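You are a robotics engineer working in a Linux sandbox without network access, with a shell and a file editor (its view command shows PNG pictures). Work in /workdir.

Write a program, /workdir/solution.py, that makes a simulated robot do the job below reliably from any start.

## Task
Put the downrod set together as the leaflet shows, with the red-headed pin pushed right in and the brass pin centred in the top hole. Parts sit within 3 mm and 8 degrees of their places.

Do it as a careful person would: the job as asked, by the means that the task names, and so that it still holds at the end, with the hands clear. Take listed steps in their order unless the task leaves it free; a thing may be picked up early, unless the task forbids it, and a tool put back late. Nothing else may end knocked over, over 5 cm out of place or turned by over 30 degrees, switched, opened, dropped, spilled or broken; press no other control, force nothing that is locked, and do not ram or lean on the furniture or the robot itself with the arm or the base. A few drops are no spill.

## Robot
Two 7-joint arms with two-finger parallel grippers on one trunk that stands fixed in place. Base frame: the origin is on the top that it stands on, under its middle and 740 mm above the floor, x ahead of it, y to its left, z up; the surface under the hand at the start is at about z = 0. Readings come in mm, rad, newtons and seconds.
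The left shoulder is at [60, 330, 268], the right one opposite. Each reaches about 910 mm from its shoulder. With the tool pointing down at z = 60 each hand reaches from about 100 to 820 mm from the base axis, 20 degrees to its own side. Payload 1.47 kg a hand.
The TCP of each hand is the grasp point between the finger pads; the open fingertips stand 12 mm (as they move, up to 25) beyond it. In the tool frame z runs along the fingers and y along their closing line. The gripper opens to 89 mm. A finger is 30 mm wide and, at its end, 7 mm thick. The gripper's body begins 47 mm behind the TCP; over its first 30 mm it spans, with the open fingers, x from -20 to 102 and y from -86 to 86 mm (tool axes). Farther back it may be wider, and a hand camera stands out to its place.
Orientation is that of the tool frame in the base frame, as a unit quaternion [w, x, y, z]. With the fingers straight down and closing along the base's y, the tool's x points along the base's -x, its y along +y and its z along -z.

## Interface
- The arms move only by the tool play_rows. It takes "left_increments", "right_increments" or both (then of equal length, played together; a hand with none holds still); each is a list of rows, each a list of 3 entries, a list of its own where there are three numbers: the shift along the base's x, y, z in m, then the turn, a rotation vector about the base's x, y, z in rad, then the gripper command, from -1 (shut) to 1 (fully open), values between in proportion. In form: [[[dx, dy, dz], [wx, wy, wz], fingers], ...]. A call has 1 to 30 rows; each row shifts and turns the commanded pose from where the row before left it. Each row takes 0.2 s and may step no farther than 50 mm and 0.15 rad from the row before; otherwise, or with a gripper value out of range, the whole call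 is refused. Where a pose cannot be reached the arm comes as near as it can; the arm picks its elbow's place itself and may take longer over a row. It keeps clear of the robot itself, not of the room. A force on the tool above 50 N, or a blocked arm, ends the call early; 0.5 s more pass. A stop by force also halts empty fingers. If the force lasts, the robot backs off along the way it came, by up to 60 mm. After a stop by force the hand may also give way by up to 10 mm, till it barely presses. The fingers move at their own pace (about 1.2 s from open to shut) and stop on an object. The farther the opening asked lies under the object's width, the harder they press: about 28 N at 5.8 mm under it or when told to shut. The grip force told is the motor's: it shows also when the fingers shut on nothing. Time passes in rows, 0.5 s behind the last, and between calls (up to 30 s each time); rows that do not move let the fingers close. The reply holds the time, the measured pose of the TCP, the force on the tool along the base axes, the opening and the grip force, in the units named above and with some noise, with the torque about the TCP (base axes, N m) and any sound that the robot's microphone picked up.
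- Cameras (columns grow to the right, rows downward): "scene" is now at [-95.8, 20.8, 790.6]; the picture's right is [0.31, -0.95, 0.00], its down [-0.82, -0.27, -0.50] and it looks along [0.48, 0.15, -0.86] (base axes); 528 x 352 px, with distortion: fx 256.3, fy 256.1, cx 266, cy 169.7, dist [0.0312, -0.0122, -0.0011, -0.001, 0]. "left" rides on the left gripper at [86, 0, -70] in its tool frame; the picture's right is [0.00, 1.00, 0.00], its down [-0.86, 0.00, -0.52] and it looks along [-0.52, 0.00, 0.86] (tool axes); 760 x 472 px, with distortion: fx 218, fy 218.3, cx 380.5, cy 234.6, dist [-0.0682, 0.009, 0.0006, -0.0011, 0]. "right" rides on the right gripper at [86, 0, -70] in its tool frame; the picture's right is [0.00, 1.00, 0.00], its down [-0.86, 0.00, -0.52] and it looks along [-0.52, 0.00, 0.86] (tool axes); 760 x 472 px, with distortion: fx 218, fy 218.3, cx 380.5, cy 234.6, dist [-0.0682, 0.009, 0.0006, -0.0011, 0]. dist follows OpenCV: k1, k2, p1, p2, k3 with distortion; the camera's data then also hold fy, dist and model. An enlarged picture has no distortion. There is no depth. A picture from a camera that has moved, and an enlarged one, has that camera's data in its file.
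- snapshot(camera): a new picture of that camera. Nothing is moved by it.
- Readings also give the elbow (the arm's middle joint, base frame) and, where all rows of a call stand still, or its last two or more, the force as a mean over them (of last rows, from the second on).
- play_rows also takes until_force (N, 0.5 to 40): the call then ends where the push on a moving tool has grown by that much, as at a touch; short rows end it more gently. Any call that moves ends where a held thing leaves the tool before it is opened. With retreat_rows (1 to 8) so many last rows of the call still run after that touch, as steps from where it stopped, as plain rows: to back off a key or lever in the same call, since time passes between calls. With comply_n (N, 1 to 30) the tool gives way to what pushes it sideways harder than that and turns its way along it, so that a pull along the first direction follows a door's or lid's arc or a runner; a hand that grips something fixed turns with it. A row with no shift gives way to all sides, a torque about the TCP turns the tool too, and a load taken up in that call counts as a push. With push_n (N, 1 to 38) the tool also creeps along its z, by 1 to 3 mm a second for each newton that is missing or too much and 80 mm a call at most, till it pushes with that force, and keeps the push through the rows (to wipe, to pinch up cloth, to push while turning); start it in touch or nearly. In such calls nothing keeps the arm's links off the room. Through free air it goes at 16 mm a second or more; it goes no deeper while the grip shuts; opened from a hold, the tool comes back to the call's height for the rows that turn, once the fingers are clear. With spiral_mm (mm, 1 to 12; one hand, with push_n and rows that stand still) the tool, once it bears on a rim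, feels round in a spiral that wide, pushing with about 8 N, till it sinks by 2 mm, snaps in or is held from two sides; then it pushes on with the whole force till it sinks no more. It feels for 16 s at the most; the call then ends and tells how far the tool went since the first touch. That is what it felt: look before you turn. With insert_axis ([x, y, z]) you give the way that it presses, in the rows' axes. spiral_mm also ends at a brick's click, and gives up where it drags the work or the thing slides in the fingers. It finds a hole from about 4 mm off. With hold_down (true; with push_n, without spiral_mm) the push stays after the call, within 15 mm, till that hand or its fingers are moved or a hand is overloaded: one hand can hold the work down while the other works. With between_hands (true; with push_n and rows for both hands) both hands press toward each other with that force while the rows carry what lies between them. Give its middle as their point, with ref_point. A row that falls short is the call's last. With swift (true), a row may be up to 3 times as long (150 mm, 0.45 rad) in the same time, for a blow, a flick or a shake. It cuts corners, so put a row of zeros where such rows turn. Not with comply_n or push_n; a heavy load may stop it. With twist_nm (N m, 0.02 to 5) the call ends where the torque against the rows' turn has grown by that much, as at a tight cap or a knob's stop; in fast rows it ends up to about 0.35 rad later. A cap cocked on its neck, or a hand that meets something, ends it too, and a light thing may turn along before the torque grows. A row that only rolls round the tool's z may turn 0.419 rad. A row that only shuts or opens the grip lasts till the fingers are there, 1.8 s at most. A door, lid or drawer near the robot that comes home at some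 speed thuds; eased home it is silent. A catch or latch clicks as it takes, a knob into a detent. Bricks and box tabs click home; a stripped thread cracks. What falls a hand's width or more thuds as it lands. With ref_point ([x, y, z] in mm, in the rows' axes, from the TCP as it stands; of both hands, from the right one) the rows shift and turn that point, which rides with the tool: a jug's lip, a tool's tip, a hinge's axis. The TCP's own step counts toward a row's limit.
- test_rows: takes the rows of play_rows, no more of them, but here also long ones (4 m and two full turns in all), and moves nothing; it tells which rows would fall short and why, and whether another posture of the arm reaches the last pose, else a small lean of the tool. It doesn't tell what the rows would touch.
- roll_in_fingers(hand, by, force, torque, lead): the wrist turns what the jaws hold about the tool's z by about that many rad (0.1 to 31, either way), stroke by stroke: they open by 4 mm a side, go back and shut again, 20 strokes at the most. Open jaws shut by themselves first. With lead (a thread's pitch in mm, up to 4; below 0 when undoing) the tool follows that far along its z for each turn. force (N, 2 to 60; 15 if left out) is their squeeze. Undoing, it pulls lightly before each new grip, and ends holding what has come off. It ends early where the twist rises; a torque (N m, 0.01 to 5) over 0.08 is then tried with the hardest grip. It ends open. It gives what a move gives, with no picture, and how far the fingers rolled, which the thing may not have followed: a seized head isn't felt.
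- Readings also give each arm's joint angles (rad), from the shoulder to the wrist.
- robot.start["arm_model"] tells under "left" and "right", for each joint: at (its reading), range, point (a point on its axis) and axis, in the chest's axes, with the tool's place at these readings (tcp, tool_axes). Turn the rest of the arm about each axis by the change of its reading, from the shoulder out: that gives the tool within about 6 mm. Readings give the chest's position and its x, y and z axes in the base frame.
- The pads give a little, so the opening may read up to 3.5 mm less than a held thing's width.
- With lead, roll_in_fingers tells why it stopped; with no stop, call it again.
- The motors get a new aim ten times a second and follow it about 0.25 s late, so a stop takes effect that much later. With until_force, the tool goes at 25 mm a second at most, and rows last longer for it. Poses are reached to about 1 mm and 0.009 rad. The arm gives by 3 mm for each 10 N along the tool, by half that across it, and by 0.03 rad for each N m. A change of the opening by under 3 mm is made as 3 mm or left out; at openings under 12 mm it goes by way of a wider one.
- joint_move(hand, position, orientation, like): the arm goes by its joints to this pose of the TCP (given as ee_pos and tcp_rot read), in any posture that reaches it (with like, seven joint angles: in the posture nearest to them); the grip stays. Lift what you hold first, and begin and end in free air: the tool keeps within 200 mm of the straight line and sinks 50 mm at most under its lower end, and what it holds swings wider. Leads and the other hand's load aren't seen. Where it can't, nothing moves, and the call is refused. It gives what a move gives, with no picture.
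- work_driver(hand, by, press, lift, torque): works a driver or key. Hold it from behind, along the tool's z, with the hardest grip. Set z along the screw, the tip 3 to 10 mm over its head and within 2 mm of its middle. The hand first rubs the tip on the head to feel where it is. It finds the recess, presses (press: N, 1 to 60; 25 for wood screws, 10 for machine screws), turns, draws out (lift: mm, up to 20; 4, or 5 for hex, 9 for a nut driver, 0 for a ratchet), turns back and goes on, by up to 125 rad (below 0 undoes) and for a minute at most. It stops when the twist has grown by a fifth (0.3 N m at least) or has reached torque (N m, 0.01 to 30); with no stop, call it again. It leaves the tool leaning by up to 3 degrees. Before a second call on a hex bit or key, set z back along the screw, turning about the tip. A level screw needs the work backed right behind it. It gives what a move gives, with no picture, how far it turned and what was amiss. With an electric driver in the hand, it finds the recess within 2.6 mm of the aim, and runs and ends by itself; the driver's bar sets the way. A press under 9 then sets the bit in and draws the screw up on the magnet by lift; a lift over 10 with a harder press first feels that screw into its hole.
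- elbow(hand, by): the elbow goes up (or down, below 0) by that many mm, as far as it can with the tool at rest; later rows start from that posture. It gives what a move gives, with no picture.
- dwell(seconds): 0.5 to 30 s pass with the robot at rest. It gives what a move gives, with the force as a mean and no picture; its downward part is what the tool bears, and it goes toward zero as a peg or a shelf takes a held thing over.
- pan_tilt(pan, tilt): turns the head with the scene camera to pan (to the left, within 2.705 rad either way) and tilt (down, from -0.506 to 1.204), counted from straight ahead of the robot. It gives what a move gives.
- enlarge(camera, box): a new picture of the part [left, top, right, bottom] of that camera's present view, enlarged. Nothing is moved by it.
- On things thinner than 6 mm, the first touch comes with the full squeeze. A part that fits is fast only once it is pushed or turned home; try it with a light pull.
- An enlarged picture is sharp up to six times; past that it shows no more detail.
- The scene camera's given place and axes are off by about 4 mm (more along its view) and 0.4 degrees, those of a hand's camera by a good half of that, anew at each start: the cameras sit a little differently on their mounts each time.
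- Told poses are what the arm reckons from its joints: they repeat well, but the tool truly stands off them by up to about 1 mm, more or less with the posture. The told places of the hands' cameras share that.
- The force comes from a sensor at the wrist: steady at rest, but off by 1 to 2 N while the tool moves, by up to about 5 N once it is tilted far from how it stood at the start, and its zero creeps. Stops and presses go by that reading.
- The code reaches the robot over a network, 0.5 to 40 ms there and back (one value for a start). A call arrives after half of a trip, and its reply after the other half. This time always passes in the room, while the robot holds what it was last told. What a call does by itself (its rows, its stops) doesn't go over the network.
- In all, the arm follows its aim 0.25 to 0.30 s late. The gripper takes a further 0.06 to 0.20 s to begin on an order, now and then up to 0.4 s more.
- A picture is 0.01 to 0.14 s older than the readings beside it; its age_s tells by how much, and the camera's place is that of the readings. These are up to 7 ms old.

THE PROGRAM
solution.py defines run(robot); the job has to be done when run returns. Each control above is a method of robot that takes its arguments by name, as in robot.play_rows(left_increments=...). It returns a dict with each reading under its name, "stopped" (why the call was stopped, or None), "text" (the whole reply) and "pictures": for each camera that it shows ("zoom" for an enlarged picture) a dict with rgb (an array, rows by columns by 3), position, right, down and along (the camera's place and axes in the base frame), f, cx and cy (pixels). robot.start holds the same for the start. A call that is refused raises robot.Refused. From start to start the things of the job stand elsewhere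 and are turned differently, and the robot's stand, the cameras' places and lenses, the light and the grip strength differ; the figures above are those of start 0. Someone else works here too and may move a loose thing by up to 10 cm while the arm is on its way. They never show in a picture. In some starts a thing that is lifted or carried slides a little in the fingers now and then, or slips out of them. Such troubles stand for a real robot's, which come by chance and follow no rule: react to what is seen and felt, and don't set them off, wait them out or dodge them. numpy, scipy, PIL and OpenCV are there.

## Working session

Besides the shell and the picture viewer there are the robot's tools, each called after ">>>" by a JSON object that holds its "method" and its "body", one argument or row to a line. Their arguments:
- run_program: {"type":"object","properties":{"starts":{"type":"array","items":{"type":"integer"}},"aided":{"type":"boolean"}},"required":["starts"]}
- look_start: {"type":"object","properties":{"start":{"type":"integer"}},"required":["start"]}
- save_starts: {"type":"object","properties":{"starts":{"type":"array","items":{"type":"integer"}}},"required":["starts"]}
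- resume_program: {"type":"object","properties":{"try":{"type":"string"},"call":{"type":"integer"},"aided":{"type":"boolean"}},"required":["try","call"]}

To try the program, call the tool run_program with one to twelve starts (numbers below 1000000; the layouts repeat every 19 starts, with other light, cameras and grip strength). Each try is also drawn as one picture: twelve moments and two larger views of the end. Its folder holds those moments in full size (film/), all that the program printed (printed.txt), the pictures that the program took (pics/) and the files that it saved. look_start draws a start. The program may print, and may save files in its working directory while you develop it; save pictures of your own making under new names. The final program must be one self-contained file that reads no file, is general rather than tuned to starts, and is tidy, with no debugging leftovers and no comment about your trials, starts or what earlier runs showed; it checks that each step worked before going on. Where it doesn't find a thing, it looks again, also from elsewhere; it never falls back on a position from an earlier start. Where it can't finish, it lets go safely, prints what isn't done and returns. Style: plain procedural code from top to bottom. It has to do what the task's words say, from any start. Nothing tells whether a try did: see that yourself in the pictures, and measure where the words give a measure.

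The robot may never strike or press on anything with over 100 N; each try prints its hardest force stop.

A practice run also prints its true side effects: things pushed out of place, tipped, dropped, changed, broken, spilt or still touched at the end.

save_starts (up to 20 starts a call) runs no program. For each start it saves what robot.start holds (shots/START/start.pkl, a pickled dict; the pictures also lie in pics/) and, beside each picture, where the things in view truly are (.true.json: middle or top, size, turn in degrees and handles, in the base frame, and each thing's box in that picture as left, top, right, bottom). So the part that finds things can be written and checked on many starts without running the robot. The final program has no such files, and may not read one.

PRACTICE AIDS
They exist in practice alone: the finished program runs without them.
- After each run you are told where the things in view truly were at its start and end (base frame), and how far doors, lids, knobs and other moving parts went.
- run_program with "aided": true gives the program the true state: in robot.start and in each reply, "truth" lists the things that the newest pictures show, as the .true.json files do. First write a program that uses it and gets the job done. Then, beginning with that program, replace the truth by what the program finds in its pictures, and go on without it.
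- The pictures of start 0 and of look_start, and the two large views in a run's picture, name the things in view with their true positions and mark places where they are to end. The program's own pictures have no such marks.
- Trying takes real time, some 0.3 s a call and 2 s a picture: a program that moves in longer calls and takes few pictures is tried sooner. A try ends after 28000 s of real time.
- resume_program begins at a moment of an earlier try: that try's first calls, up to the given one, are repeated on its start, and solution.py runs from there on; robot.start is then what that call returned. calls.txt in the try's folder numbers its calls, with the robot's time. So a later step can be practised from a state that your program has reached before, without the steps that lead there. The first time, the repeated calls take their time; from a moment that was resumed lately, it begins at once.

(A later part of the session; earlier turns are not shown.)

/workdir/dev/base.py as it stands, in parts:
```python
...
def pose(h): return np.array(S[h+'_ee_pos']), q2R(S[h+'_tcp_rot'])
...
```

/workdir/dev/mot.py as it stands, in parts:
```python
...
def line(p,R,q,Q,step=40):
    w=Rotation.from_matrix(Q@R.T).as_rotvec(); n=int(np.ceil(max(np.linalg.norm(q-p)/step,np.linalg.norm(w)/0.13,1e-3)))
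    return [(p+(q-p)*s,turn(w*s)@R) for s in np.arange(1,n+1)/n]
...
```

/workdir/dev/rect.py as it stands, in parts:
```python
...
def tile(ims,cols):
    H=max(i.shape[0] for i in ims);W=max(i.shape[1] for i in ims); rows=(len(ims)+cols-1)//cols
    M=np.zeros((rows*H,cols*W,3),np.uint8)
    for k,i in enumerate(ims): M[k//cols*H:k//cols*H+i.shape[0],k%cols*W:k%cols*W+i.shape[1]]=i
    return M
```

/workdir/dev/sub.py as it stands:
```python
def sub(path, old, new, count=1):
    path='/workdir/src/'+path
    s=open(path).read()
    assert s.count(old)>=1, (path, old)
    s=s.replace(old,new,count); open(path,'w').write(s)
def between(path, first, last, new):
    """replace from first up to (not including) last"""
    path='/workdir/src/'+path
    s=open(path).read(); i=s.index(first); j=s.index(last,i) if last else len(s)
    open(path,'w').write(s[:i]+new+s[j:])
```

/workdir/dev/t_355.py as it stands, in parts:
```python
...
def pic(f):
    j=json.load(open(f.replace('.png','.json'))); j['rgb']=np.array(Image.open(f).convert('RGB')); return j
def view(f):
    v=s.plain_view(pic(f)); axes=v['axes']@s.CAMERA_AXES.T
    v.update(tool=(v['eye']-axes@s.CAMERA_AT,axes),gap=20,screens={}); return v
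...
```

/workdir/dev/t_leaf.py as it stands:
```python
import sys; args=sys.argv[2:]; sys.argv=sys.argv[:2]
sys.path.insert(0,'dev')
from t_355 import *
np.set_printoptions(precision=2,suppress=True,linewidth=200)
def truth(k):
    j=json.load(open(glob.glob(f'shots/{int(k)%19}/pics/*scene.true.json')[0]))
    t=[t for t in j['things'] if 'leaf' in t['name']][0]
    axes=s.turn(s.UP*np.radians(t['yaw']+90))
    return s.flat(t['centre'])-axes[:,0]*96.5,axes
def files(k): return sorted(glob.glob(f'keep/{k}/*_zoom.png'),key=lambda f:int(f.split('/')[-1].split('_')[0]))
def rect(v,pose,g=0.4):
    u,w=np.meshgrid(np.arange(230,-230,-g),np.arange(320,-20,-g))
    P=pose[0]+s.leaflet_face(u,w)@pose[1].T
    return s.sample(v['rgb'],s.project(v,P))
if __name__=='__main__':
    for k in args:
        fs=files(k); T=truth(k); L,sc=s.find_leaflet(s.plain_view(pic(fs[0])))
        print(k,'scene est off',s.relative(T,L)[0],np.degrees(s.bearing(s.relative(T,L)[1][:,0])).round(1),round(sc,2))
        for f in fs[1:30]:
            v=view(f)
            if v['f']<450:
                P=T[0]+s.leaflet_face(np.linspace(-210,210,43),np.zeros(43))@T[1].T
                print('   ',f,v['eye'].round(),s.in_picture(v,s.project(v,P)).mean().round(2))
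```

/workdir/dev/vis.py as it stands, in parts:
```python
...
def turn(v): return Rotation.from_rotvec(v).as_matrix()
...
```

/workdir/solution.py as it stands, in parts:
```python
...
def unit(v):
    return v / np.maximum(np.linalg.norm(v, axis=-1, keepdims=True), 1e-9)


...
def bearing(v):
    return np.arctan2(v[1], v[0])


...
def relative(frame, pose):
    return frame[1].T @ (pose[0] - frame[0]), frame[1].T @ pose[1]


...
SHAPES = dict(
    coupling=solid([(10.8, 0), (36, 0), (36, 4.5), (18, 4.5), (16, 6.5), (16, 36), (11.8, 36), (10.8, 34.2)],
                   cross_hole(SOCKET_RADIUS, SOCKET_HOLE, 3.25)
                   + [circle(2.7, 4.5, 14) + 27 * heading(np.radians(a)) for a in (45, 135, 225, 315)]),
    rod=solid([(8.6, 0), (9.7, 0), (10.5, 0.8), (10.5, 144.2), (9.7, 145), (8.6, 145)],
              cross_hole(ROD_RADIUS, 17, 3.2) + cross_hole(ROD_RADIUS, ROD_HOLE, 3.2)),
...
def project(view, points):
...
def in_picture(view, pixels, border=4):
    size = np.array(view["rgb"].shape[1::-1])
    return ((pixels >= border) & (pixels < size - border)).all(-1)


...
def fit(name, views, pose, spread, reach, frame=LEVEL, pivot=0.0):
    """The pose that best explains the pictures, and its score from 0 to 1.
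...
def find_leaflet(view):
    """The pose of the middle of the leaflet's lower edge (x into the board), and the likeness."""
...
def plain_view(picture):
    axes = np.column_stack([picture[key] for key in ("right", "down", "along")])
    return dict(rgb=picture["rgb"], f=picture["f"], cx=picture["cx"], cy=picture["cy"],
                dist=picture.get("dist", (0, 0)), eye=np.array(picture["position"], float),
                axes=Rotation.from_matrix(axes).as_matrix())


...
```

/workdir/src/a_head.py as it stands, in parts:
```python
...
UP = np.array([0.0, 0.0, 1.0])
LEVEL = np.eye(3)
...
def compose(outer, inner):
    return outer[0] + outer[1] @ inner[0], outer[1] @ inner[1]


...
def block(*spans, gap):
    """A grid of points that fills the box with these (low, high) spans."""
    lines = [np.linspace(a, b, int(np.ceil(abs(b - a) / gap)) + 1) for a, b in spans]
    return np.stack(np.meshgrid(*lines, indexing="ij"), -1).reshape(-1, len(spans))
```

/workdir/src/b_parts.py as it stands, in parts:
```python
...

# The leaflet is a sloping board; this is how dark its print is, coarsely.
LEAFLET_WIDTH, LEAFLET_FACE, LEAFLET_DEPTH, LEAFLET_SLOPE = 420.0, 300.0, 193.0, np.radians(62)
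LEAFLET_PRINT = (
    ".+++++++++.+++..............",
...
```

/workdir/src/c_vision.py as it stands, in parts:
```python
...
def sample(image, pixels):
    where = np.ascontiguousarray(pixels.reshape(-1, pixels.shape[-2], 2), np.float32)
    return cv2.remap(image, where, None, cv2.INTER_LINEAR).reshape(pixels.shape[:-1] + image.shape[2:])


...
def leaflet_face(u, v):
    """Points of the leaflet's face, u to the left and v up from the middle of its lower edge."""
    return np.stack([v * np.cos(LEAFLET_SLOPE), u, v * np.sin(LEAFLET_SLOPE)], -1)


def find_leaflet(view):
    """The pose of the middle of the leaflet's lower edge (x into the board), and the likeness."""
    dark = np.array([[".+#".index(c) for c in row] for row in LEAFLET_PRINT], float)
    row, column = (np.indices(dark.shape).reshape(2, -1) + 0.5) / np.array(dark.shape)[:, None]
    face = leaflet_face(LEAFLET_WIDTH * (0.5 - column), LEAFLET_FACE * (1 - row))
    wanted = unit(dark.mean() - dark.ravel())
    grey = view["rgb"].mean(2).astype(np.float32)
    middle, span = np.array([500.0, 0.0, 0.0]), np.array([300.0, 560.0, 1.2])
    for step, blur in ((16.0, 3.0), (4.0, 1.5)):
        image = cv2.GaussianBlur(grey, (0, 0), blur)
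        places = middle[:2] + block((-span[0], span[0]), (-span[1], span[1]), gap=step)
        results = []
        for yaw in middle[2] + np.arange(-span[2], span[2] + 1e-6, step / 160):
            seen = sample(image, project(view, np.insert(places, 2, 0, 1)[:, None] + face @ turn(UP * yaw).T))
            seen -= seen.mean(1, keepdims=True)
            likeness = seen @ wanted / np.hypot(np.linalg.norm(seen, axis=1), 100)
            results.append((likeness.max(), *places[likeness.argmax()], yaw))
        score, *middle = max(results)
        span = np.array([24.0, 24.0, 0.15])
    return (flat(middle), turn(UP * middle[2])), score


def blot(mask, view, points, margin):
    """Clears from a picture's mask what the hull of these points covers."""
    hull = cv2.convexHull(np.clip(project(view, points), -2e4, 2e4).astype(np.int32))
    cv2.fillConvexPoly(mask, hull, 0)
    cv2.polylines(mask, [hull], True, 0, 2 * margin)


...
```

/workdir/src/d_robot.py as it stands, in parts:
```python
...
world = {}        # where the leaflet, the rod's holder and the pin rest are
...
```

View /workdir/pics/leaf.png

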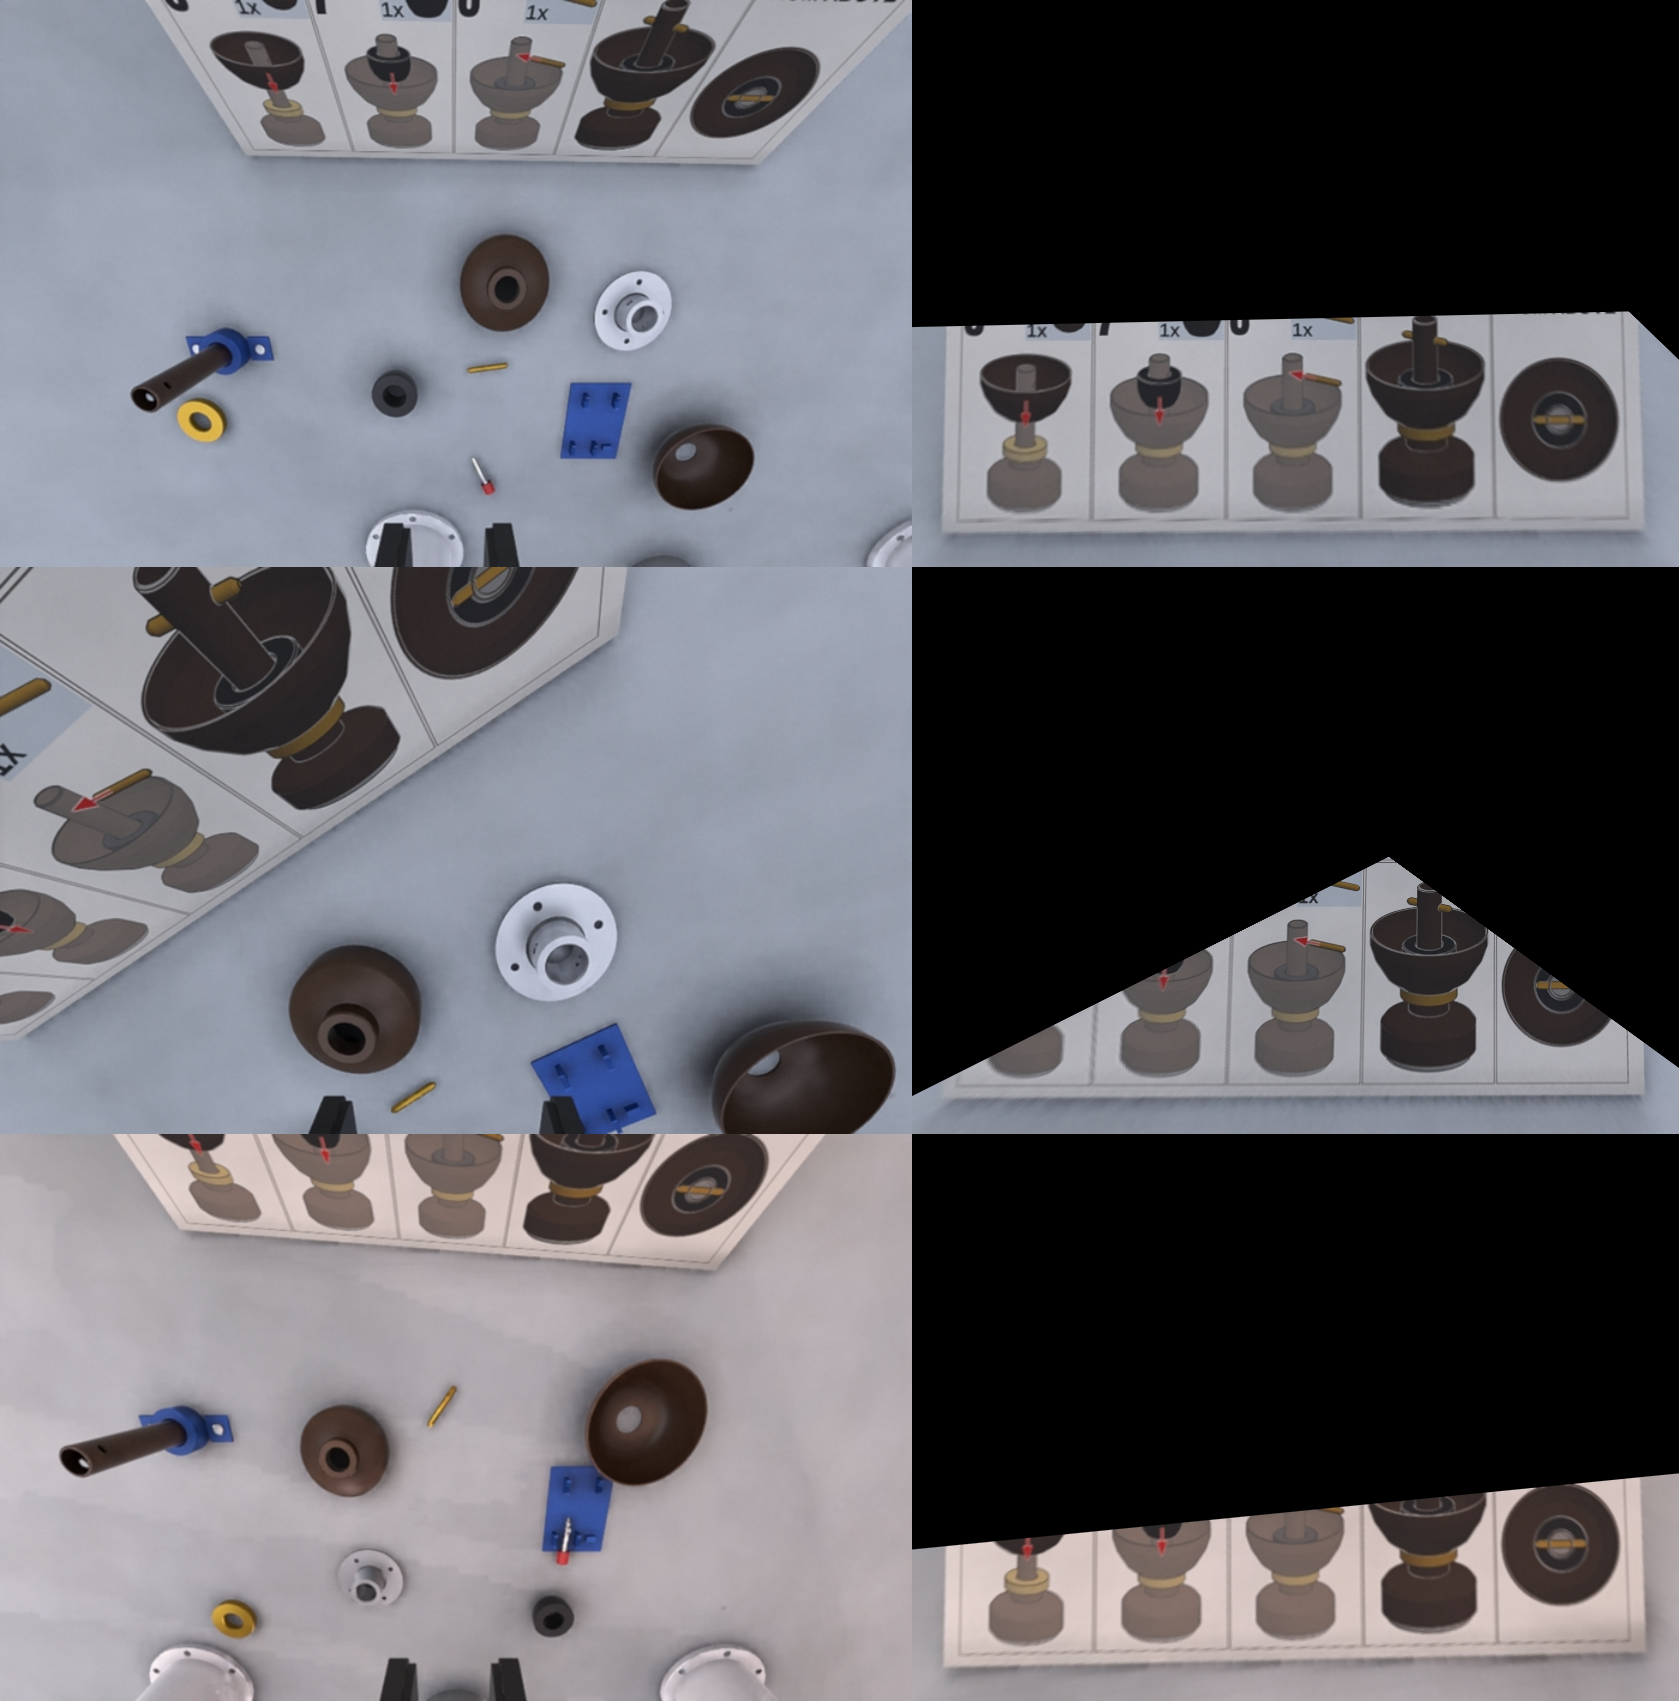

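```bash
cd /workdir && cat > dev/t_leaf2.py <<'E'
import sys; A=sys.argv[2:]; sys.argv=sys.argv[:2]; sys.path.insert(0,'dev')
from t_leaf import *
import time
def wired(lines,gap):
    points = [np.linspace(a, b, int(np.linalg.norm(b - a) / gap) + 2)[1:-1] for a, b in lines]
    tangents = [np.tile(s.unit(b - a), (len(line), 1)) for (a, b), line in zip(lines, points)]
    return dict(wires=(np.vstack(points), np.vstack(tangents)))
F=s.leaflet_face
lines=[(F(-210.,0.),F(210.,0.)),(F(-202.5,7.5),F(202.5,7.5))]+[(F(u*k,8.),F(u*k,120.)) for u in (40.5,121.5,202.5,210) for k in (1,-1)]
if 'leaflet' not in s.SHAPES: s.SHAPES['leaflet']=wired(lines,4)
for k in A:
    fs=files(k); T=truth(k); L,sc=s.find_leaflet(s.plain_view(pic(fs[0])))
    print(k,'scene est off',s.relative(T,L)[0],np.degrees(s.bearing(s.relative(T,L)[1][:,0])).round(1),round(sc,2))
    for f in fs[1:]:
        v=view(f)
        if v['f']<450:
            P=T[0]+F(np.linspace(-210,210,43),np.zeros(43))@T[1].T; share=s.in_picture(v,s.project(v,P)).mean()
            if share<0.15: continue
            t=time.time(); p,score=s.fit('leaflet',[v],L,[12,12,0,0,0,0.02],22); r=s.relative(T,p)
            print('   ',f[-12:-9],v['eye'].round(),f'share {share:.2f} score {score:.2f} off',r[0][:2].round(1),np.degrees(s.bearing(r[1][:,0])).round(2),f'{time.time()-t:.1f}s')
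E
python3 dev/t_leaf2.py solution.py 381 382 383 384 385 387 388 389
```

```text
381 scene est off [14.48 12.57  0.  ] -0.4 0.9
    018 [436.  -1. 451.] share 0.79 score 0.62 off [1.4 0.8] 0.16 0.1s
    022 [435. 278. 450.] share 1.00 score 0.61 off [1.4 2.5] -0.06 0.1s
    025 [460. 119. 262.] share 1.00 score 0.66 off [1.7 0.2] 0.13 0.1s
    099 [424. 496. 370.] share 1.00 score 0.46 off [-3.1 18.3] -0.78 0.1s
    115 [ 208. -244.  276.] share 0.42 score 0.68 off [ 9.9 -0. ] -0.9 0.1s
382 scene est off [8.03 0.09 0.  ] -0.6 0.9
    018 [436.  -1. 451.] share 0.93 score 0.70 off [ 0.5 -5. ] -0.11 0.1s
    022 [435. 279. 451.] share 1.00 score 0.69 off [ 0.  -3.7] -0.13 0.1s
    118 [467. 415. 370.] share 0.70 score 0.66 off [ 0.6 -4.5] -0.14 0.1s
    151 [290. 100. 242.] share 0.35 score 0.70 off [-4.   3.7] -0.79 0.1s
383 scene est off [-1.87 -3.72  0.  ] -0.4 0.9
    018 [436.  -0. 450.] share 0.95 score 0.61 off [-1.1  0.8] -0.45 0.1s
    022 [436. 280. 450.] share 1.00 score 0.59 off [0.6 0. ] 0.06 0.1s
    101 [470. 417. 369.] share 0.65 score 0.66 off [ 2.2 -1.4] 0.42 0.1s
384 scene est off [10.97 -2.6   0.  ] 0.2 0.9
    018 [435.  -1. 450.] share 0.86 score 0.69 off [ 2.3 -0.8] -0.33 0.1s
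    022 [436. 279. 450.] share 1.00 score 0.65 off [ 2.5 -2.4] -0.22 0.1s
    025 [361.  80. 260.] share 0.86 score 0.63 off [ 0.8 -1.6] 0.78 0.1s
    097 [419. 367. 371.] share 0.98 score 0.70 off [ 3.  -0.3] -0.36 0.1s
    113 [432. 260. 351.] share 0.88 score 0.58 off [ 3.5 -3.6] 0.52 0.1s
    117 [430. 409. 371.] share 0.84 score 0.68 off [ 2.7 -0.8] -0.24 0.1s
    129 [420. 303. 351.] share 0.65 score 0.66 off [ 1.9 -3.1] -0.1 0.1s
    133 [433. 284. 371.] share 1.00 score 0.67 off [ 2.1 -2.6] -0.3 0.1s
385 scene est off [11.55  6.92  0.  ] -0.3 0.89
    018 [435.  -0. 450.] share 1.00 score 0.64 off [-1.3  1.4] 0.0 0.1s
    022 [435. 280. 450.] share 0.74 score 0.61 off [-1.7  0.9] -0.0 0.1s
    098 [451. 296. 370.] share 0.56 score 0.60 off [-5.8  2.4] 0.03 0.1s
    133 [211. -52. 243.] share 0.26 score 0.82 off [ 1.9 -0.5] 0.01 0.1s
387 scene est off [7.95 4.83 0.  ] -0.3 0.91
    018 [436.   0. 451.] share 1.00 score 0.62 off [1.1 1.5] -0.07 0.1s
    095 [438. 174. 370.] share 0.53 score 0.71 off [ 3.8 -0.5] 0.59 0.1s
    111 [340.  69. 350.] share 0.30 score 0.72 off [3.8 0.9] 0.34 0.1s
    115 [385.   7. 211.] share 0.47 score 0.69 off [4.3 0.8] 0.43 0.1s
    131 [436.  28. 346.] share 0.70 score 0.67 off [2.5 0.2] 0.28 0.1s
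    135 [578. 143. 330.] share 0.98 score 0.63 off [ 1.9 -0.1] -0.14 0.1s
    138 [498. 228. 330.] share 0.65 score 0.59 off [3.2 0.5] -0.14 0.1s
    142 [385.  27. 244.] share 0.65 score 0.64 off [-2.3 -0.4] 0.06 0.1s
    161 [570. 140. 331.] share 0.95 score 0.63 off [2.5 0.2] -0.15 0.1s
    164 [491. 226. 330.] share 0.67 score 0.64 off [-0.3  1.1] -0.97 0.1s
    168 [397.  26. 244.] share 0.65 score 0.63 off [-2.3 -0.5] 0.01 0.1s
    183 [582. 140. 330.] share 0.98 score 0.65 off [ 4.6 -0.7] -0.45 0.1s
    187 [428. 271. 243.] share 0.44 score 0.64 off [ 9.9 -0.2] -1.2 0.1s
    202 [593. 140. 330.] share 0.98 score 0.67 off [ 5.  -0.9] -0.47 0.1s
    205 [459. 301. 202.] share 0.93 score 0.48 off [3.9 9.9] -1.05 0.1s
    216 [593. 141. 331.] share 1.00 score 0.67 off [ 5.  -1.1] -0.47 0.1s
    220 [433. 272. 246.] share 0.44 score 0.51 off [-14.6  14.5] -0.34 0.1s
    239 [592. 141. 331.] share 1.00 score 0.66 off [ 4.6 -1. ] -0.47 0.1s
    243 [460. 300. 204.] share 0.93 score 0.48 off [ 3.5 10.5] -1.08 0.1s
    254 [592. 141. 331.] share 1.00 score 0.67 off [ 4.5 -0.7] -0.48 0.1s
    257 [410.  24. 244.] share 0.63 score 0.70 off [7.3 0.2] 0.34 0.1s
    271 [452. 113. 389.] share 0.53 score 0.70 off [8.2 1.6] -1.06 0.1s
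    275 [593. 140. 331.] share 1.00 score 0.67 off [ 5.  -0.9] -0.5 0.1s
    278 [431. 272. 246.] share 0.44 score 0.64 off [6.5 1.3] -0.14 0.1s
    294 [593. 141. 330.] share 0.98 score 0.66 off [ 5.4 -0.8] -0.55 0.1s
    299 [461. 301. 202.] share 0.93 score 0.57 off [4.7 2.8] -0.92 0.1s
    309 [593. 142. 330.] share 0.98 score 0.66 off [ 5.7 -0.9] -0.69 0.1s
    314 [428.  -2. 226.] share 0.51 score 0.65 off [8.9 2.2] -1.03 0.1s
    324 [595. 142. 330.] share 0.98 score 0.65 off [ 7.6 -0.6] -0.83 0.1s
    329 [516. 228. 329.] share 0.65 score 0.57 off [13.6  1. ] 0.15 0.1s
    333 [515.  57. 330.] share 0.60 score 0.68 off [8.3 1.5] -1.23 0.1s
    336 [436.  -1. 450.] share 1.00 score 0.62 off [ 9.1 -0.7] -0.24 0.1s
    339 [436. 280. 450.] share 0.70 score 0.60 off [11.4  1. ] 0.01 0.1s
    346 [ 436. -282.  450.] share 0.67 score 0.70 off [6.6 1.2] -1.11 0.1s
    369 [ 516. -120.  330.] share 0.88 score 0.64 off [8.6 1.1] -0.94 0.1s
    372 [516. 119. 330.] share 0.93 score 0.59 off [ 9.  -0.8] -0.27 0.1s
    378 [ 516. -402.  331.] share 0.26 score 0.57 off [ 4.8 -7.6] -0.72 0.1s
    384 [517. 400. 330.] share 0.26 score 0.64 off [12.9  7.1] -0.81 0.1s
    391 [257. -35. 331.] share 0.58 score 0.76 off [6.8 0.9] -1.02 0.1s
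    398 [257. 205. 330.] share 0.74 score 0.71 off [14.8  2.4] -0.8 0.1s
    417 [436. -35. 330.] share 0.63 score 0.64 off [4.9 4.5] -0.96 0.1s
    420 [436. 205. 330.] share 0.72 score 0.61 off [10.8  2.2] -0.03 0.1s
    468 [595. 142. 331.] share 1.00 score 0.64 off [ 7.4 -0.3] -0.94 0.1s
    472 [516. 228. 331.] share 0.65 score 0.60 off [9.7 1.2] 0.03 0.1s
    476 [515.  57. 331.] share 0.60 score 0.68 off [8.1 1.6] -1.28 0.1s
    480 [437.   0. 452.] share 1.00 score 0.62 off [ 8.9 -0.9] -0.22 0.1s
    484 [474.  80. 371.] share 0.74 score 0.70 off [10.3  1.8] -1.17 0.1s
    488 [455.  71. 331.] share 0.98 score 0.53 off [ 9.3 18.3] -0.23 0.1s
    491 [377. 156. 331.] share 0.86 score 0.63 off [5.6 1.3] -0.25 0.1s
    495 [375. -15. 331.] share 0.74 score 0.68 off [9.9 2.6] -0.85 0.1s
    498 [460.  68. 371.] share 0.72 score 0.71 off [10.1  2.1] -1.22 0.1s
    502 [442.  59. 331.] share 0.98 score 0.59 off [ 9.5 12.3] -0.22 0.1s
    505 [362. 145. 331.] share 0.88 score 0.65 off [11.2  0.6] -0.21 0.1s
    509 [362. -26. 331.] share 0.77 score 0.68 off [9.8 2.6] -0.79 0.1s
    512 [456.  64. 372.] share 0.72 score 0.72 off [10.6  1.9] -1.21 0.1s
    516 [438.  55. 331.] share 1.00 score 0.63 off [ 9.4 -0. ] -0.23 0.1s
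    519 [358. 141. 331.] share 0.88 score 0.66 off [11.2  0.6] -0.25 0.1s
    522 [358. -30. 331.] share 0.77 score 0.68 off [10.   2.6] -0.78 0.1s
    525 [455.  64. 371.] share 0.70 score 0.72 off [10.3  2.3] -1.23 0.1s
    529 [485.  94. 371.] share 0.74 score 0.71 off [10.   1.4] -1.16 0.1s
    533 [466.  85. 330.] share 0.95 score 0.61 off [ 9.2 -0.4] -0.23 0.1s
    536 [387. 170. 331.] share 0.81 score 0.65 off [10.9  2.5] -0.09 0.1s
    540 [388.  -0. 331.] share 0.72 score 0.67 off [ 9.1 -0.7] -0.16 0.1s
    544 [436.  -0. 451.] share 1.00 score 0.63 off [ 8.8 -0.8] -0.19 0.1s
    547 [475.  80. 370.] share 0.74 score 0.71 off [10.1  1.9] -1.16 0.1s
    551 [456.  70. 331.] share 0.98 score 0.53 off [ 9.4 18.3] -0.25 0.1s
    554 [377. 156. 331.] share 0.84 score 0.62 off [5.3 1.8] -0.31 0.1s
    557 [376. -15. 330.] share 0.74 score 0.65 off [10.2  0.3] -1.39 0.1s
    560 [461.  68. 370.] share 0.72 score 0.71 off [10.3  1.9] -1.22 0.1s
    564 [461.  68. 370.] share 0.72 score 0.71 off [10.3  1.9] -1.22 0.1s
    567 [487.  95. 371.] share 0.77 score 0.70 off [10.2  1.5] -1.16 0.1s
    571 [469.  86. 330.] share 0.95 score 0.61 off [ 9.1 -0.7] -0.22 0.1s
    574 [390. 171. 330.] share 0.81 score 0.64 off [10.6  2.7] -0.08 0.1s
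    578 [389.  -0. 331.] share 0.72 score 0.67 off [ 9.1 -0.7] -0.15 0.1s
    581 [436.  -0. 451.] share 1.00 score 0.62 off [ 9.  -0.7] -0.21 0.1s
    585 [436. 280. 451.] share 0.70 score 0.61 off [11.1  1. ] -0.01 0.1s
    591 [ 436. -281.  450.] share 0.67 score 0.70 off [6.4 1.6] -1.11 0.1s
    617 [ 516. -121.  331.] share 0.88 score 0.64 off [8.7 0.6] -0.94 0.2s
    620 [516. 120. 331.] share 0.93 score 0.60 off [ 8.9 -0.9] -0.28 0.1s
    625 [ 516. -402.  330.] share 0.26 score 0.53 off [ 2.5 -4.3] -0.94 0.1s
    630 [516. 399. 331.] share 0.26 score 0.71 off [12.6 -1.6] -0.89 0.1s
    637 [256. -36. 330.] share 0.58 score 0.76 off [ 6.3 -0.2] -0.8 0.1s
    644 [256. 205. 331.] share 0.74 score 0.71 off [14.1  2.7] -0.78 0.1s
    660 [436. -35. 331.] share 0.63 score 0.64 off [5.1 4.3] -0.99 0.1s
    663 [436. 205. 331.] share 0.72 score 0.60 off [10.6  2.2] -0.02 0.1s
388 scene est off [15.98  3.79  0.  ] 0.1 0.88
    019 [436.  -0. 450.] share 0.63 score 0.71 off [5.8 0.8] 0.31 0.1s
    023 [436. 280. 450.] share 1.00 score 0.68 off [ 1.4 -1.9] 0.36 0.1s
    102 [427. 497. 370.] share 1.00 score 0.65 off [2.3 1. ] -0.58 0.1s
    118 [ 226. -212.  276.] share 0.37 score 0.00 off [16.   3.8] 0.14 0.0s
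    227 [478. 276. 301.] share 0.30 score 0.36 off [28.5 28.5] 0.41 0.1s
    230 [485. 357. 331.] share 1.00 score 0.57 off [ 1.4 -1.2] 0.08 0.2s
    234 [405. 443. 330.] share 0.88 score 0.56 off [1.2 2.9] -1.34 0.1s
    238 [405. 272. 331.] share 0.79 score 0.55 off [ 3.2 -4.9] 1.32 0.1s
    242 [436.  -1. 451.] share 0.63 score 0.71 off [6.6 0.9] 0.08 0.1s
    246 [436. 279. 451.] share 1.00 score 0.60 off [ 6.5 -1.6] 0.04 0.1s
    276 [ 516. -121.  331.] share 0.21 score 0.68 off [ 5.4 -4.2] -0.05 0.1s
    279 [516. 119. 330.] share 0.74 score 0.66 off [4.6 0.2] 0.03 0.1s
    292 [516. 400. 330.] share 1.00 score 0.59 off [ 0.8 -0.9] 0.04 0.1s
    306 [257. 205. 331.] share 0.44 score 0.75 off [ 8.6 -1.7] 0.04 0.1s
    320 [282. 494. 331.] share 0.77 score 0.60 off [ 7.8 -2.4] 0.16 0.1s
    327 [436. 205. 331.] share 0.49 score 0.63 off [1.1 1.3] -0.53 0.1s
    342 [437. 484. 331.] share 0.77 score 0.57 off [-0.9  2.6] -1.56 0.1s
    378 [486. 357. 331.] share 1.00 score 0.59 off [ 1.3 -1.1] 0.1 0.1s
    381 [406. 443. 332.] share 0.88 score 0.60 off [1.1 2.8] -1.23 0.1s
    386 [406. 272. 332.] share 0.79 score 0.56 off [ 1.8 -4.2] 0.71 0.1s
    390 [437.  -1. 451.] share 0.63 score 0.71 off [6.7 1.1] 0.11 0.1s
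    393 [436. 280. 452.] share 1.00 score 0.61 off [ 6.3 -1.6] 0.02 0.1s
    422 [ 516. -121.  332.] share 0.21 score 0.66 off [ 5.2 -4.2] 0.02 0.1s
    425 [516. 119. 331.] share 0.74 score 0.65 off [4.6 0.3] 0.06 0.1s
    437 [516. 399. 331.] share 1.00 score 0.60 off [ 0.8 -1.2] 0.05 0.1s
    451 [256. 205. 331.] share 0.44 score 0.76 off [ 8.3 -1.6] 0.08 0.1s
    467 [283. 494. 331.] share 0.77 score 0.61 off [ 7.7 -2.5] 0.14 0.1s
    473 [436. 204. 331.] share 0.47 score 0.61 off [4.6 2.3] -1.57 0.1s
    488 [436. 484. 331.] share 0.77 score 0.58 off [-0.8  2.7] -1.38 0.1s
389 scene est off [7.08 1.   0.  ] 0.0 0.9
    018 [436.   1. 451.] share 1.00 score 0.69 off [ 1.1 -0.2] 0.15 0.1s
    022 [435. 280. 451.] share 0.67 score 0.75 off [0.8 0.5] 0.19 0.1s
    096 [435. 177. 370.] share 0.30 score 0.78 off [1.  1.2] 0.11 0.1s
    130 [328. -65. 242.] share 0.40 score 0.69 off [ 7.9 -0.7] 0.58 0.1s
```

```bash
cd /workdir && PYTHONPATH=dev:$PYTHONPATH python3 - <<'E'
from sub import *
sub('b_parts.py','''# The leaflet is a sloping board; this is how dark its print is, coarsely.
LEAFLET_WIDTH, LEAFLET_FACE, LEAFLET_DEPTH, LEAFLET_SLOPE = 420.0, 300.0, 193.0, np.radians(62)
''','''# The leaflet is a sloping board with thin lines round its panels; this is how dark its print is, coarsely.
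LEAFLET_WIDTH, LEAFLET_FACE, LEAFLET_DEPTH, LEAFLET_SLOPE = 420.0, 300.0, 193.0, np.radians(62)
LEAFLET_MARGIN, LEAFLET_PANEL = 7.5, 81.0
''')
sub('c_vision.py','''LEAFLET_FACE * (1 - row))
''','''LEAFLET_FACE * (1 - row) + LEAFLET_MARGIN)
''')
sub('c_vision.py','''def blot(mask, view, points, margin):''','''def refit_leaflet(view):
    """Measures the leaflet's place again if enough of its lower edge shows.

    Each mark is a dark point and two pale ones: before and on the edge, or on and beside a line."""
    edge = [[(u, -2), (u, 3), (u, 4)] for u in range(-200, 201, 8)]
    level = [[(u, LEAFLET_MARGIN + v) for v in (0, -4, 4)] for u in range(-200, 201, 8)]
    rising = [[(LEAFLET_PANEL * k + u, v) for u in (0, -4, 4)] for k in np.arange(-2.5, 3) for v in range(12, 100, 10)]
    marks, (origin, axes) = leaflet_face(*np.moveaxis(edge + level + rising, -1, 0)), world["leaflet"]
    placed = origin + marks[:, 0] @ axes.T
    shown = in_picture(view, project(view, placed), 20) & (np.linalg.norm(placed - view["eye"], axis=1) < 560)
    if shown[:len(edge)].sum() < 18:
        return
    marks, pivot = marks[shown], marks[:len(edge)][shown[:len(edge)], 0].mean(0) * [0, 1, 0]
    grey = np.log(cv2.GaussianBlur(view["rgb"].mean(2).astype(np.float32), (0, 0), 0.6) + 12)
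    for deep, along, swing in ((16, 0, 5), (0, 18, 0), (1, 1, 1)):
        poses = [compose((origin + axes @ (pivot + [x, y, 0]), axes @ turn(UP * yaw / 250)), (-pivot, LEVEL))
                 for x, y, yaw in block((-deep, deep), (-along, along), (-swing, swing), gap=0.5)]
        seen = sample(grey, project(view, np.array([pose[0] + marks @ pose[1].T for pose in poses]).reshape(len(poses), -1, 3))).reshape(len(poses), -1, 3)
        scores = np.clip((seen[..., 1:].min(2) - seen[..., 0]) / 0.08, -1, 1).mean(1)
        origin, axes = poses[scores.argmax()]
    world["dbg"] = scores.max(), shown[:len(edge)].sum(), (origin, axes)
    if scores.max() > 0.45:
        world["leaflet"] = origin, axes


def blot(mask, view, points, margin):''')
E
cat src/[a-f]_*.py > dev/cur.py
cat > dev/t_leaf3.py <<'E'
import sys; A=sys.argv[2:]; sys.argv=sys.argv[:2]; sys.path.insert(0,'dev')
from t_leaf import *
import time
for k in A:
    fs=files(k); T=truth(k); L,sc=s.find_leaflet(s.plain_view(pic(fs[0])))
    print(k,'scene est off',s.relative(T,L)[0],np.degrees(s.bearing(s.relative(T,L)[1][:,0])).round(1),round(sc,2))
    n=0
    for f in fs[1:]:
        v=view(f)
        if v['f']<450 and n<24:
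            s.world.clear(); s.world['leaflet']=L
            t=time.time(); s.refit_leaflet(v)
            if 'dbg' not in s.world: continue
            n+=1; score,cnt,p=s.world['dbg']; r=s.relative(T,p)
            print('   ',f[-12:-9],v['eye'].round(),f'n {cnt} score {score:.2f} off',r[0][:2].round(1),np.degrees(s.bearing(r[1][:,0])).round(2),f'{time.time()-t:.1f}s')
E
python3 dev/t_leaf3.py dev/cur.py 381 382 383 384 385 387 388 389
```

```text
381 scene est off [2.55 8.36 0.  ] -0.4 0.9
    018 [436.  -1. 451.] n 35 score 0.82 off [0.9 1.9] 0.14 0.1s
    022 [435. 278. 450.] n 51 score 0.71 off [0.6 1.9] 0.14 0.1s
    025 [460. 119. 262.] n 50 score 0.89 off [1.  0.9] 0.14 0.1s
    099 [424. 496. 370.] n 46 score 0.82 off [-1.2  0.4] 0.14 0.1s
382 scene est off [-3.89 -3.5   0.  ] -0.6 0.89
    018 [436.  -1. 451.] n 45 score 0.96 off [-0.1 -3.5] -0.11 0.1s
    022 [435. 279. 451.] n 51 score 0.96 off [-0.4 -6. ] -0.11 0.1s
    118 [467. 415. 370.] n 35 score 0.92 off [ 0.1 -6. ] -0.11 0.1s
383 scene est off [-9.66 -3.85  0.  ] -0.4 0.89
    018 [436.  -0. 450.] n 47 score 0.89 off [0.6 0.1] 0.48 0.1s
    022 [436. 280. 450.] n 49 score 0.87 off [0.9 0.1] 0.48 0.1s
    101 [470. 417. 369.] n 33 score 0.85 off [ 2.1 -1.9] 0.6 0.1s
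384 scene est off [ 3.24 -1.65  0.  ] -1.3 0.9
    018 [435.  -1. 450.] n 37 score 0.88 off [1.7 0.4] -0.24 0.1s
    022 [436. 279. 450.] n 51 score 0.79 off [ 2.2 -1.1] -0.24 0.2s
    025 [361.  80. 260.] n 44 score 0.97 off [2.2 0.9] -0.35 0.1s
    097 [419. 367. 371.] n 50 score 0.93 off [ 2.3 -1.6] -0.35 0.1s
    113 [432. 260. 351.] n 44 score 0.95 off [ 1.2 -2.6] -0.35 0.1s
    117 [430. 409. 371.] n 42 score 0.89 off [ 2.5 -2.1] -0.12 0.1s
    129 [420. 303. 351.] n 32 score 0.97 off [ 1.6 -2.6] -0.24 0.1s
    133 [433. 284. 371.] n 51 score 0.90 off [ 1.7 -1.6] -0.35 0.1s
385 scene est off [-0.6   4.17  0.  ] 1.2 0.89
    018 [435.  -0. 450.] n 51 score 0.87 off [-2.1  1.6] 0.02 0.1s
    022 [435. 280. 450.] n 35 score 0.87 off [-2.4 -0.4] 0.02 0.1s
    098 [451. 296. 370.] n 28 score 0.90 off [-2.6  0.2] -0.1 0.1s
387 scene est off [-0.03  4.28  0.  ] -0.3 0.9
    018 [436.   0. 451.] n 51 score 0.86 off [ 2.5 -0.7] 0.73 0.1s
    095 [438. 174. 370.] n 24 score 1.00 off [ 3.5 -2.2] 0.73 0.1s
    115 [385.   7. 211.] n 23 score 0.29 off [-6.3 -3.2] -0.18 0.1s
    131 [436.  28. 346.] n 36 score 0.78 off [ 1.7 -2.2] 0.39 0.1s
    135 [578. 143. 330.] n 50 score 0.47 off [ 2.6 -2.2] 0.39 0.1s
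    138 [498. 228. 330.] n 32 score 0.17 off [-2.8 11.8] 0.28 0.1s
    142 [385.  27. 244.] n 34 score 0.43 off [-5.7 -3.2] 0.39 0.1s
    161 [570. 140. 331.] n 49 score 0.09 off [-4.5 10.3] -0.76 0.1s
    164 [491. 226. 330.] n 32 score 0.62 off [ 2.9 -0.7] 0.39 0.1s
    168 [397.  26. 244.] n 33 score 0.66 off [ 4.2 -0.7] 0.62 0.1s
    183 [582. 140. 330.] n 51 score 0.40 off [ 5.9 -0.8] -0.53 0.1s
    187 [428. 271. 243.] n 20 score 0.36 off [-4.8  5.8] 0.05 0.1s
    202 [593. 140. 330.] n 50 score -0.05 off [15.4  4.2] -0.64 0.1s
    205 [459. 301. 202.] n 43 score 0.33 off [ 8.  -2.3] -0.87 0.1s
    216 [593. 141. 331.] n 51 score -0.06 off [16.5  3.7] -0.53 0.1s
    220 [433. 272. 246.] n 20 score 0.31 off [-5.8  2.8] 0.05 0.1s
    239 [592. 141. 331.] n 51 score -0.05 off [16.5  3.7] -0.41 0.1s
    243 [460. 300. 204.] n 44 score 0.31 off [ 8.2 -1.8] -0.76 0.1s
    254 [592. 141. 331.] n 51 score -0.03 off [16.  -3.3] 0.16 0.1s
    257 [410.  24. 244.] n 33 score 0.16 off [15.3  2.7] -0.41 0.1s
    271 [452. 113. 389.] n 23 score 0.36 off [-8.3  4.8] -0.41 0.1s
    275 [593. 140. 331.] n 51 score -0.03 off [17.  -3.8] -0.07 0.1s
    278 [431. 272. 246.] n 20 score 0.30 off [-5.   7.3] 0.16 0.1s
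    294 [593. 141. 330.] n 51 score -0.03 off [-8.6 -9.2] -0.41 0.1s
388 scene est off [8.2  3.38 0.  ] 0.1 0.88
    019 [436.  -0. 450.] n 27 score 0.83 off [5.1 2.9] 0.48 0.1s
    023 [436. 280. 450.] n 51 score 0.86 off [ 5.2 -0.6] 0.36 0.1s
    102 [427. 497. 370.] n 51 score 0.84 off [ 4.2 -2.6] 0.25 0.1s
    230 [485. 357. 331.] n 51 score 0.70 off [ 4.7 -0.1] 0.14 0.1s
    234 [405. 443. 330.] n 44 score 0.60 off [ 3.6 -0.6] 0.02 0.1s
    238 [405. 272. 331.] n 40 score 0.76 off [ 5.3 -1.6] 0.25 0.1s
    242 [436.  -1. 451.] n 27 score 0.82 off [6.  3.4] 0.25 0.1s
    246 [436. 279. 451.] n 51 score 0.75 off [ 6.2 -0.1] 0.14 0.1s
    279 [516. 119. 330.] n 37 score 0.75 off [4.3 1.9] 0.02 0.1s
    292 [516. 400. 330.] n 51 score 0.68 off [ 3.7 -0.6] 0.02 0.1s
    306 [257. 205. 331.] n 20 score 0.99 off [8.4 0.4] 0.02 0.1s
    320 [282. 494. 331.] n 38 score 0.68 off [ 7.1 -2.6] 0.02 0.1s
    327 [436. 205. 331.] n 23 score 0.84 off [3.6 2.4] -0.09 0.1s
    342 [437. 484. 331.] n 38 score 0.22 off [-4.8  1.9] 0.14 0.1s
    378 [486. 357. 331.] n 51 score 0.72 off [ 4.7 -0.1] 0.14 0.1s
    381 [406. 443. 332.] n 44 score 0.63 off [ 3.7 -0.6] 0.14 0.1s
    386 [406. 272. 332.] n 40 score 0.74 off [ 5.3 -1.6] 0.25 0.1s
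    390 [437.  -1. 451.] n 27 score 0.83 off [6.  3.4] 0.25 0.1s
    393 [436. 280. 452.] n 51 score 0.75 off [ 5.7 -0.1] 0.14 0.1s
    425 [516. 119. 331.] n 37 score 0.78 off [4.2 2.4] 0.14 0.1s
    437 [516. 399. 331.] n 51 score 0.67 off [ 3.7 -0.6] 0.02 0.1s
    451 [256. 205. 331.] n 21 score 0.97 off [ 8.2 -0.1] -0.09 0.1s
    467 [283. 494. 331.] n 38 score 0.71 off [ 6.7 -2.6] 0.14 0.1s
    473 [436. 204. 331.] n 23 score 0.81 off [3.4 2.4] 0.02 0.1s
389 scene est off [-4.71  1.    0.  ] 0.0 0.88
    018 [436.   1. 451.] n 51 score 0.97 off [0.3 1. ] 0.23 0.1s
    022 [435. 280. 451.] n 31 score 0.98 off [ 0.6 -1.5] 0.23 0.1s
    130 [328. -65. 242.] n 20 score 0.79 off [7.3 1.5] 0.69 0.1s
```

```bash
cd /workdir && ls runs/*/log.pkl | wc -l; ls runs/*/log.pkl | tail -40 | tr '\n' ' '; PYTHONPATH=dev:$PYTHONPATH python3 - <<'E'
from sub import *
sub('c_vision.py','''/ 0.08, -1, 1).mean(1)''','''/ 0.08, 0, 1).mean(1)''')
E
cat src/[a-f]_*.py > dev/cur.py; python3 dev/t_leaf3.py dev/cur.py 387 388
```

```text
185
runs/048_start2/log.pkl runs/048_start3/log.pkl runs/050_start315/log.pkl runs/051_start11/log.pkl runs/051_start30/log.pkl runs/051_start315/log.pkl runs/054_start309/log.pkl runs/055_start309/log.pkl runs/056_start309/log.pkl runs/057_start0/log.pkl runs/057_start1/log.pkl runs/057_start2/log.pkl runs/057_start6/log.pkl runs/058_start2/log.pkl runs/058_start6/log.pkl runs/059_start2/log.pkl runs/059_start3/log.pkl runs/062_start309/log.pkl runs/062_start340/log.pkl runs/063_start340/log.pkl runs/064_start340/log.pkl runs/065_start309/log.pkl runs/066_start309/log.pkl runs/067_start340/log.pkl runs/071_start367/log.pkl runs/073_start378/log.pkl runs/074_start378/log.pkl runs/075_start378/log.pkl runs/076_start0/log.pkl runs/076_start10/log.pkl runs/076_start15/log.pkl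 runs/076_start16/log.pkl runs/076_start17/log.pkl runs/076_start7/log.pkl runs/077_start0/log.pkl runs/077_start10/log.pkl runs/077_start13/log.pkl runs/077_start17/log.pkl runs/077_start18/log.pkl runs/077_start7/log.pkl 387 scene est off [-0.03  4.28  0.  ] -0.3 0.9
    018 [436.   0. 451.] n 51 score 0.89 off [ 2.5 -0.7] 0.73 0.1s
    095 [438. 174. 370.] n 24 score 1.00 off [ 3.5 -2.2] 0.73 0.1s
    115 [385.   7. 211.] n 23 score 0.64 off [1.8 0.8] -0.87 0.1s
    131 [436.  28. 346.] n 36 score 0.82 off [ 1.7 -2.2] 0.39 0.1s
    135 [578. 143. 330.] n 50 score 0.61 off [ 2.6 -2.2] 0.28 0.1s
    138 [498. 228. 330.] n 32 score 0.72 off [ 3.4 -1.2] 0.39 0.1s
    142 [385.  27. 244.] n 34 score 0.89 off [ 3.8 -0.2] 0.39 0.1s
    161 [570. 140. 331.] n 49 score 0.62 off [ 2.6 -1.7] 0.28 0.1s
    164 [491. 226. 330.] n 32 score 0.44 off [-3.   2.8] -0.64 0.1s
    168 [397.  26. 244.] n 33 score 0.80 off [ 4.2 -0.7] 0.62 0.1s
    183 [582. 140. 330.] n 51 score 0.61 off [ 5.9 -0.8] -0.53 0.1s
    187 [428. 271. 243.] n 20 score 0.62 off [17.  -3.3] 0.16 0.1s
    202 [593. 140. 330.] n 50 score 0.55 off [ 5.9 -0.3] -0.64 0.1s
    205 [459. 301. 202.] n 43 score 0.57 off [ 8.1 -2.3] -0.76 0.1s
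    216 [593. 141. 331.] n 51 score 0.57 off [ 5.9 -1.3] -0.53 0.1s
    220 [433. 272. 246.] n 20 score 0.54 off [2.2 1.8] 0.5 0.1s
    239 [592. 141. 331.] n 51 score 0.54 off [ 5.4 -0.3] -0.64 0.1s
    243 [460. 300. 204.] n 44 score 0.58 off [ 8.1 -1.8] -0.87 0.1s
    254 [592. 141. 331.] n 51 score 0.56 off [ 5.4 -0.3] -0.64 0.1s
    257 [410.  24. 244.] n 33 score 0.72 off [7.7 0.2] -1.21 0.1s
    271 [452. 113. 389.] n 23 score 0.56 off [-8.3  4.3] -0.41 0.1s
    275 [593. 140. 331.] n 51 score 0.56 off [ 5.9 -0.3] -0.64 0.1s
    278 [431. 272. 246.] n 20 score 0.49 off [-0.1  1.8] -0.53 0.1s
    294 [593. 141. 330.] n 51 score 0.57 off [ 6.4 -0.3] -0.76 0.1s
388 scene est off [8.2  3.38 0.  ] 0.1 0.88
    019 [436.  -0. 450.] n 27 score 0.86 off [5.1 2.9] 0.48 0.1s
    023 [436. 280. 450.] n 51 score 0.88 off [ 5.2 -0.6] 0.36 0.1s
    102 [427. 497. 370.] n 51 score 0.88 off [ 4.2 -2.1] 0.25 0.1s
    230 [485. 357. 331.] n 51 score 0.78 off [ 4.7 -0.1] 0.02 0.1s
    234 [405. 443. 330.] n 44 score 0.73 off [ 3.6 -0.1] -0.09 0.1s
    238 [405. 272. 331.] n 40 score 0.82 off [ 5.2 -1.6] 0.14 0.1s
    242 [436.  -1. 451.] n 27 score 0.85 off [6.  3.4] 0.25 0.1s
    246 [436. 279. 451.] n 51 score 0.80 off [ 6.2 -0.1] 0.14 0.1s
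    279 [516. 119. 330.] n 37 score 0.78 off [4.3 1.9] 0.02 0.1s
    292 [516. 400. 330.] n 51 score 0.75 off [ 3.7 -0.6] 0.02 0.1s
    306 [257. 205. 331.] n 20 score 0.99 off [8.4 0.4] 0.02 0.1s
    320 [282. 494. 331.] n 38 score 0.77 off [ 7.2 -3.6] 0.14 0.1s
    327 [436. 205. 331.] n 23 score 0.87 off [3.6 2.4] -0.09 0.1s
    342 [437. 484. 331.] n 38 score 0.68 off [ 2.5 -0.1] -0.09 0.1s
    378 [486. 357. 331.] n 51 score 0.80 off [ 4.7 -0.1] 0.14 0.1s
    381 [406. 443. 332.] n 44 score 0.75 off [ 3.7 -0.6] 0.14 0.1s
    386 [406. 272. 332.] n 40 score 0.81 off [ 5.2 -1.6] 0.14 0.1s
    390 [437.  -1. 451.] n 27 score 0.85 off [6.  3.4] 0.25 0.1s
    393 [436. 280. 452.] n 51 score 0.80 off [ 5.7 -0.1] 0.14 0.1s
    425 [516. 119. 331.] n 37 score 0.82 off [4.3 2.4] 0.02 0.1s
    437 [516. 399. 331.] n 51 score 0.75 off [ 3.7 -0.6] 0.02 0.1s
    451 [256. 205. 331.] n 21 score 0.98 off [ 8.2 -0.1] -0.09 0.1s
    467 [283. 494. 331.] n 38 score 0.79 off [ 7.1 -2.6] 0.02 0.1s
    473 [436. 204. 331.] n 23 score 0.84 off [3.4 2.4] 0.02 0.1s
```

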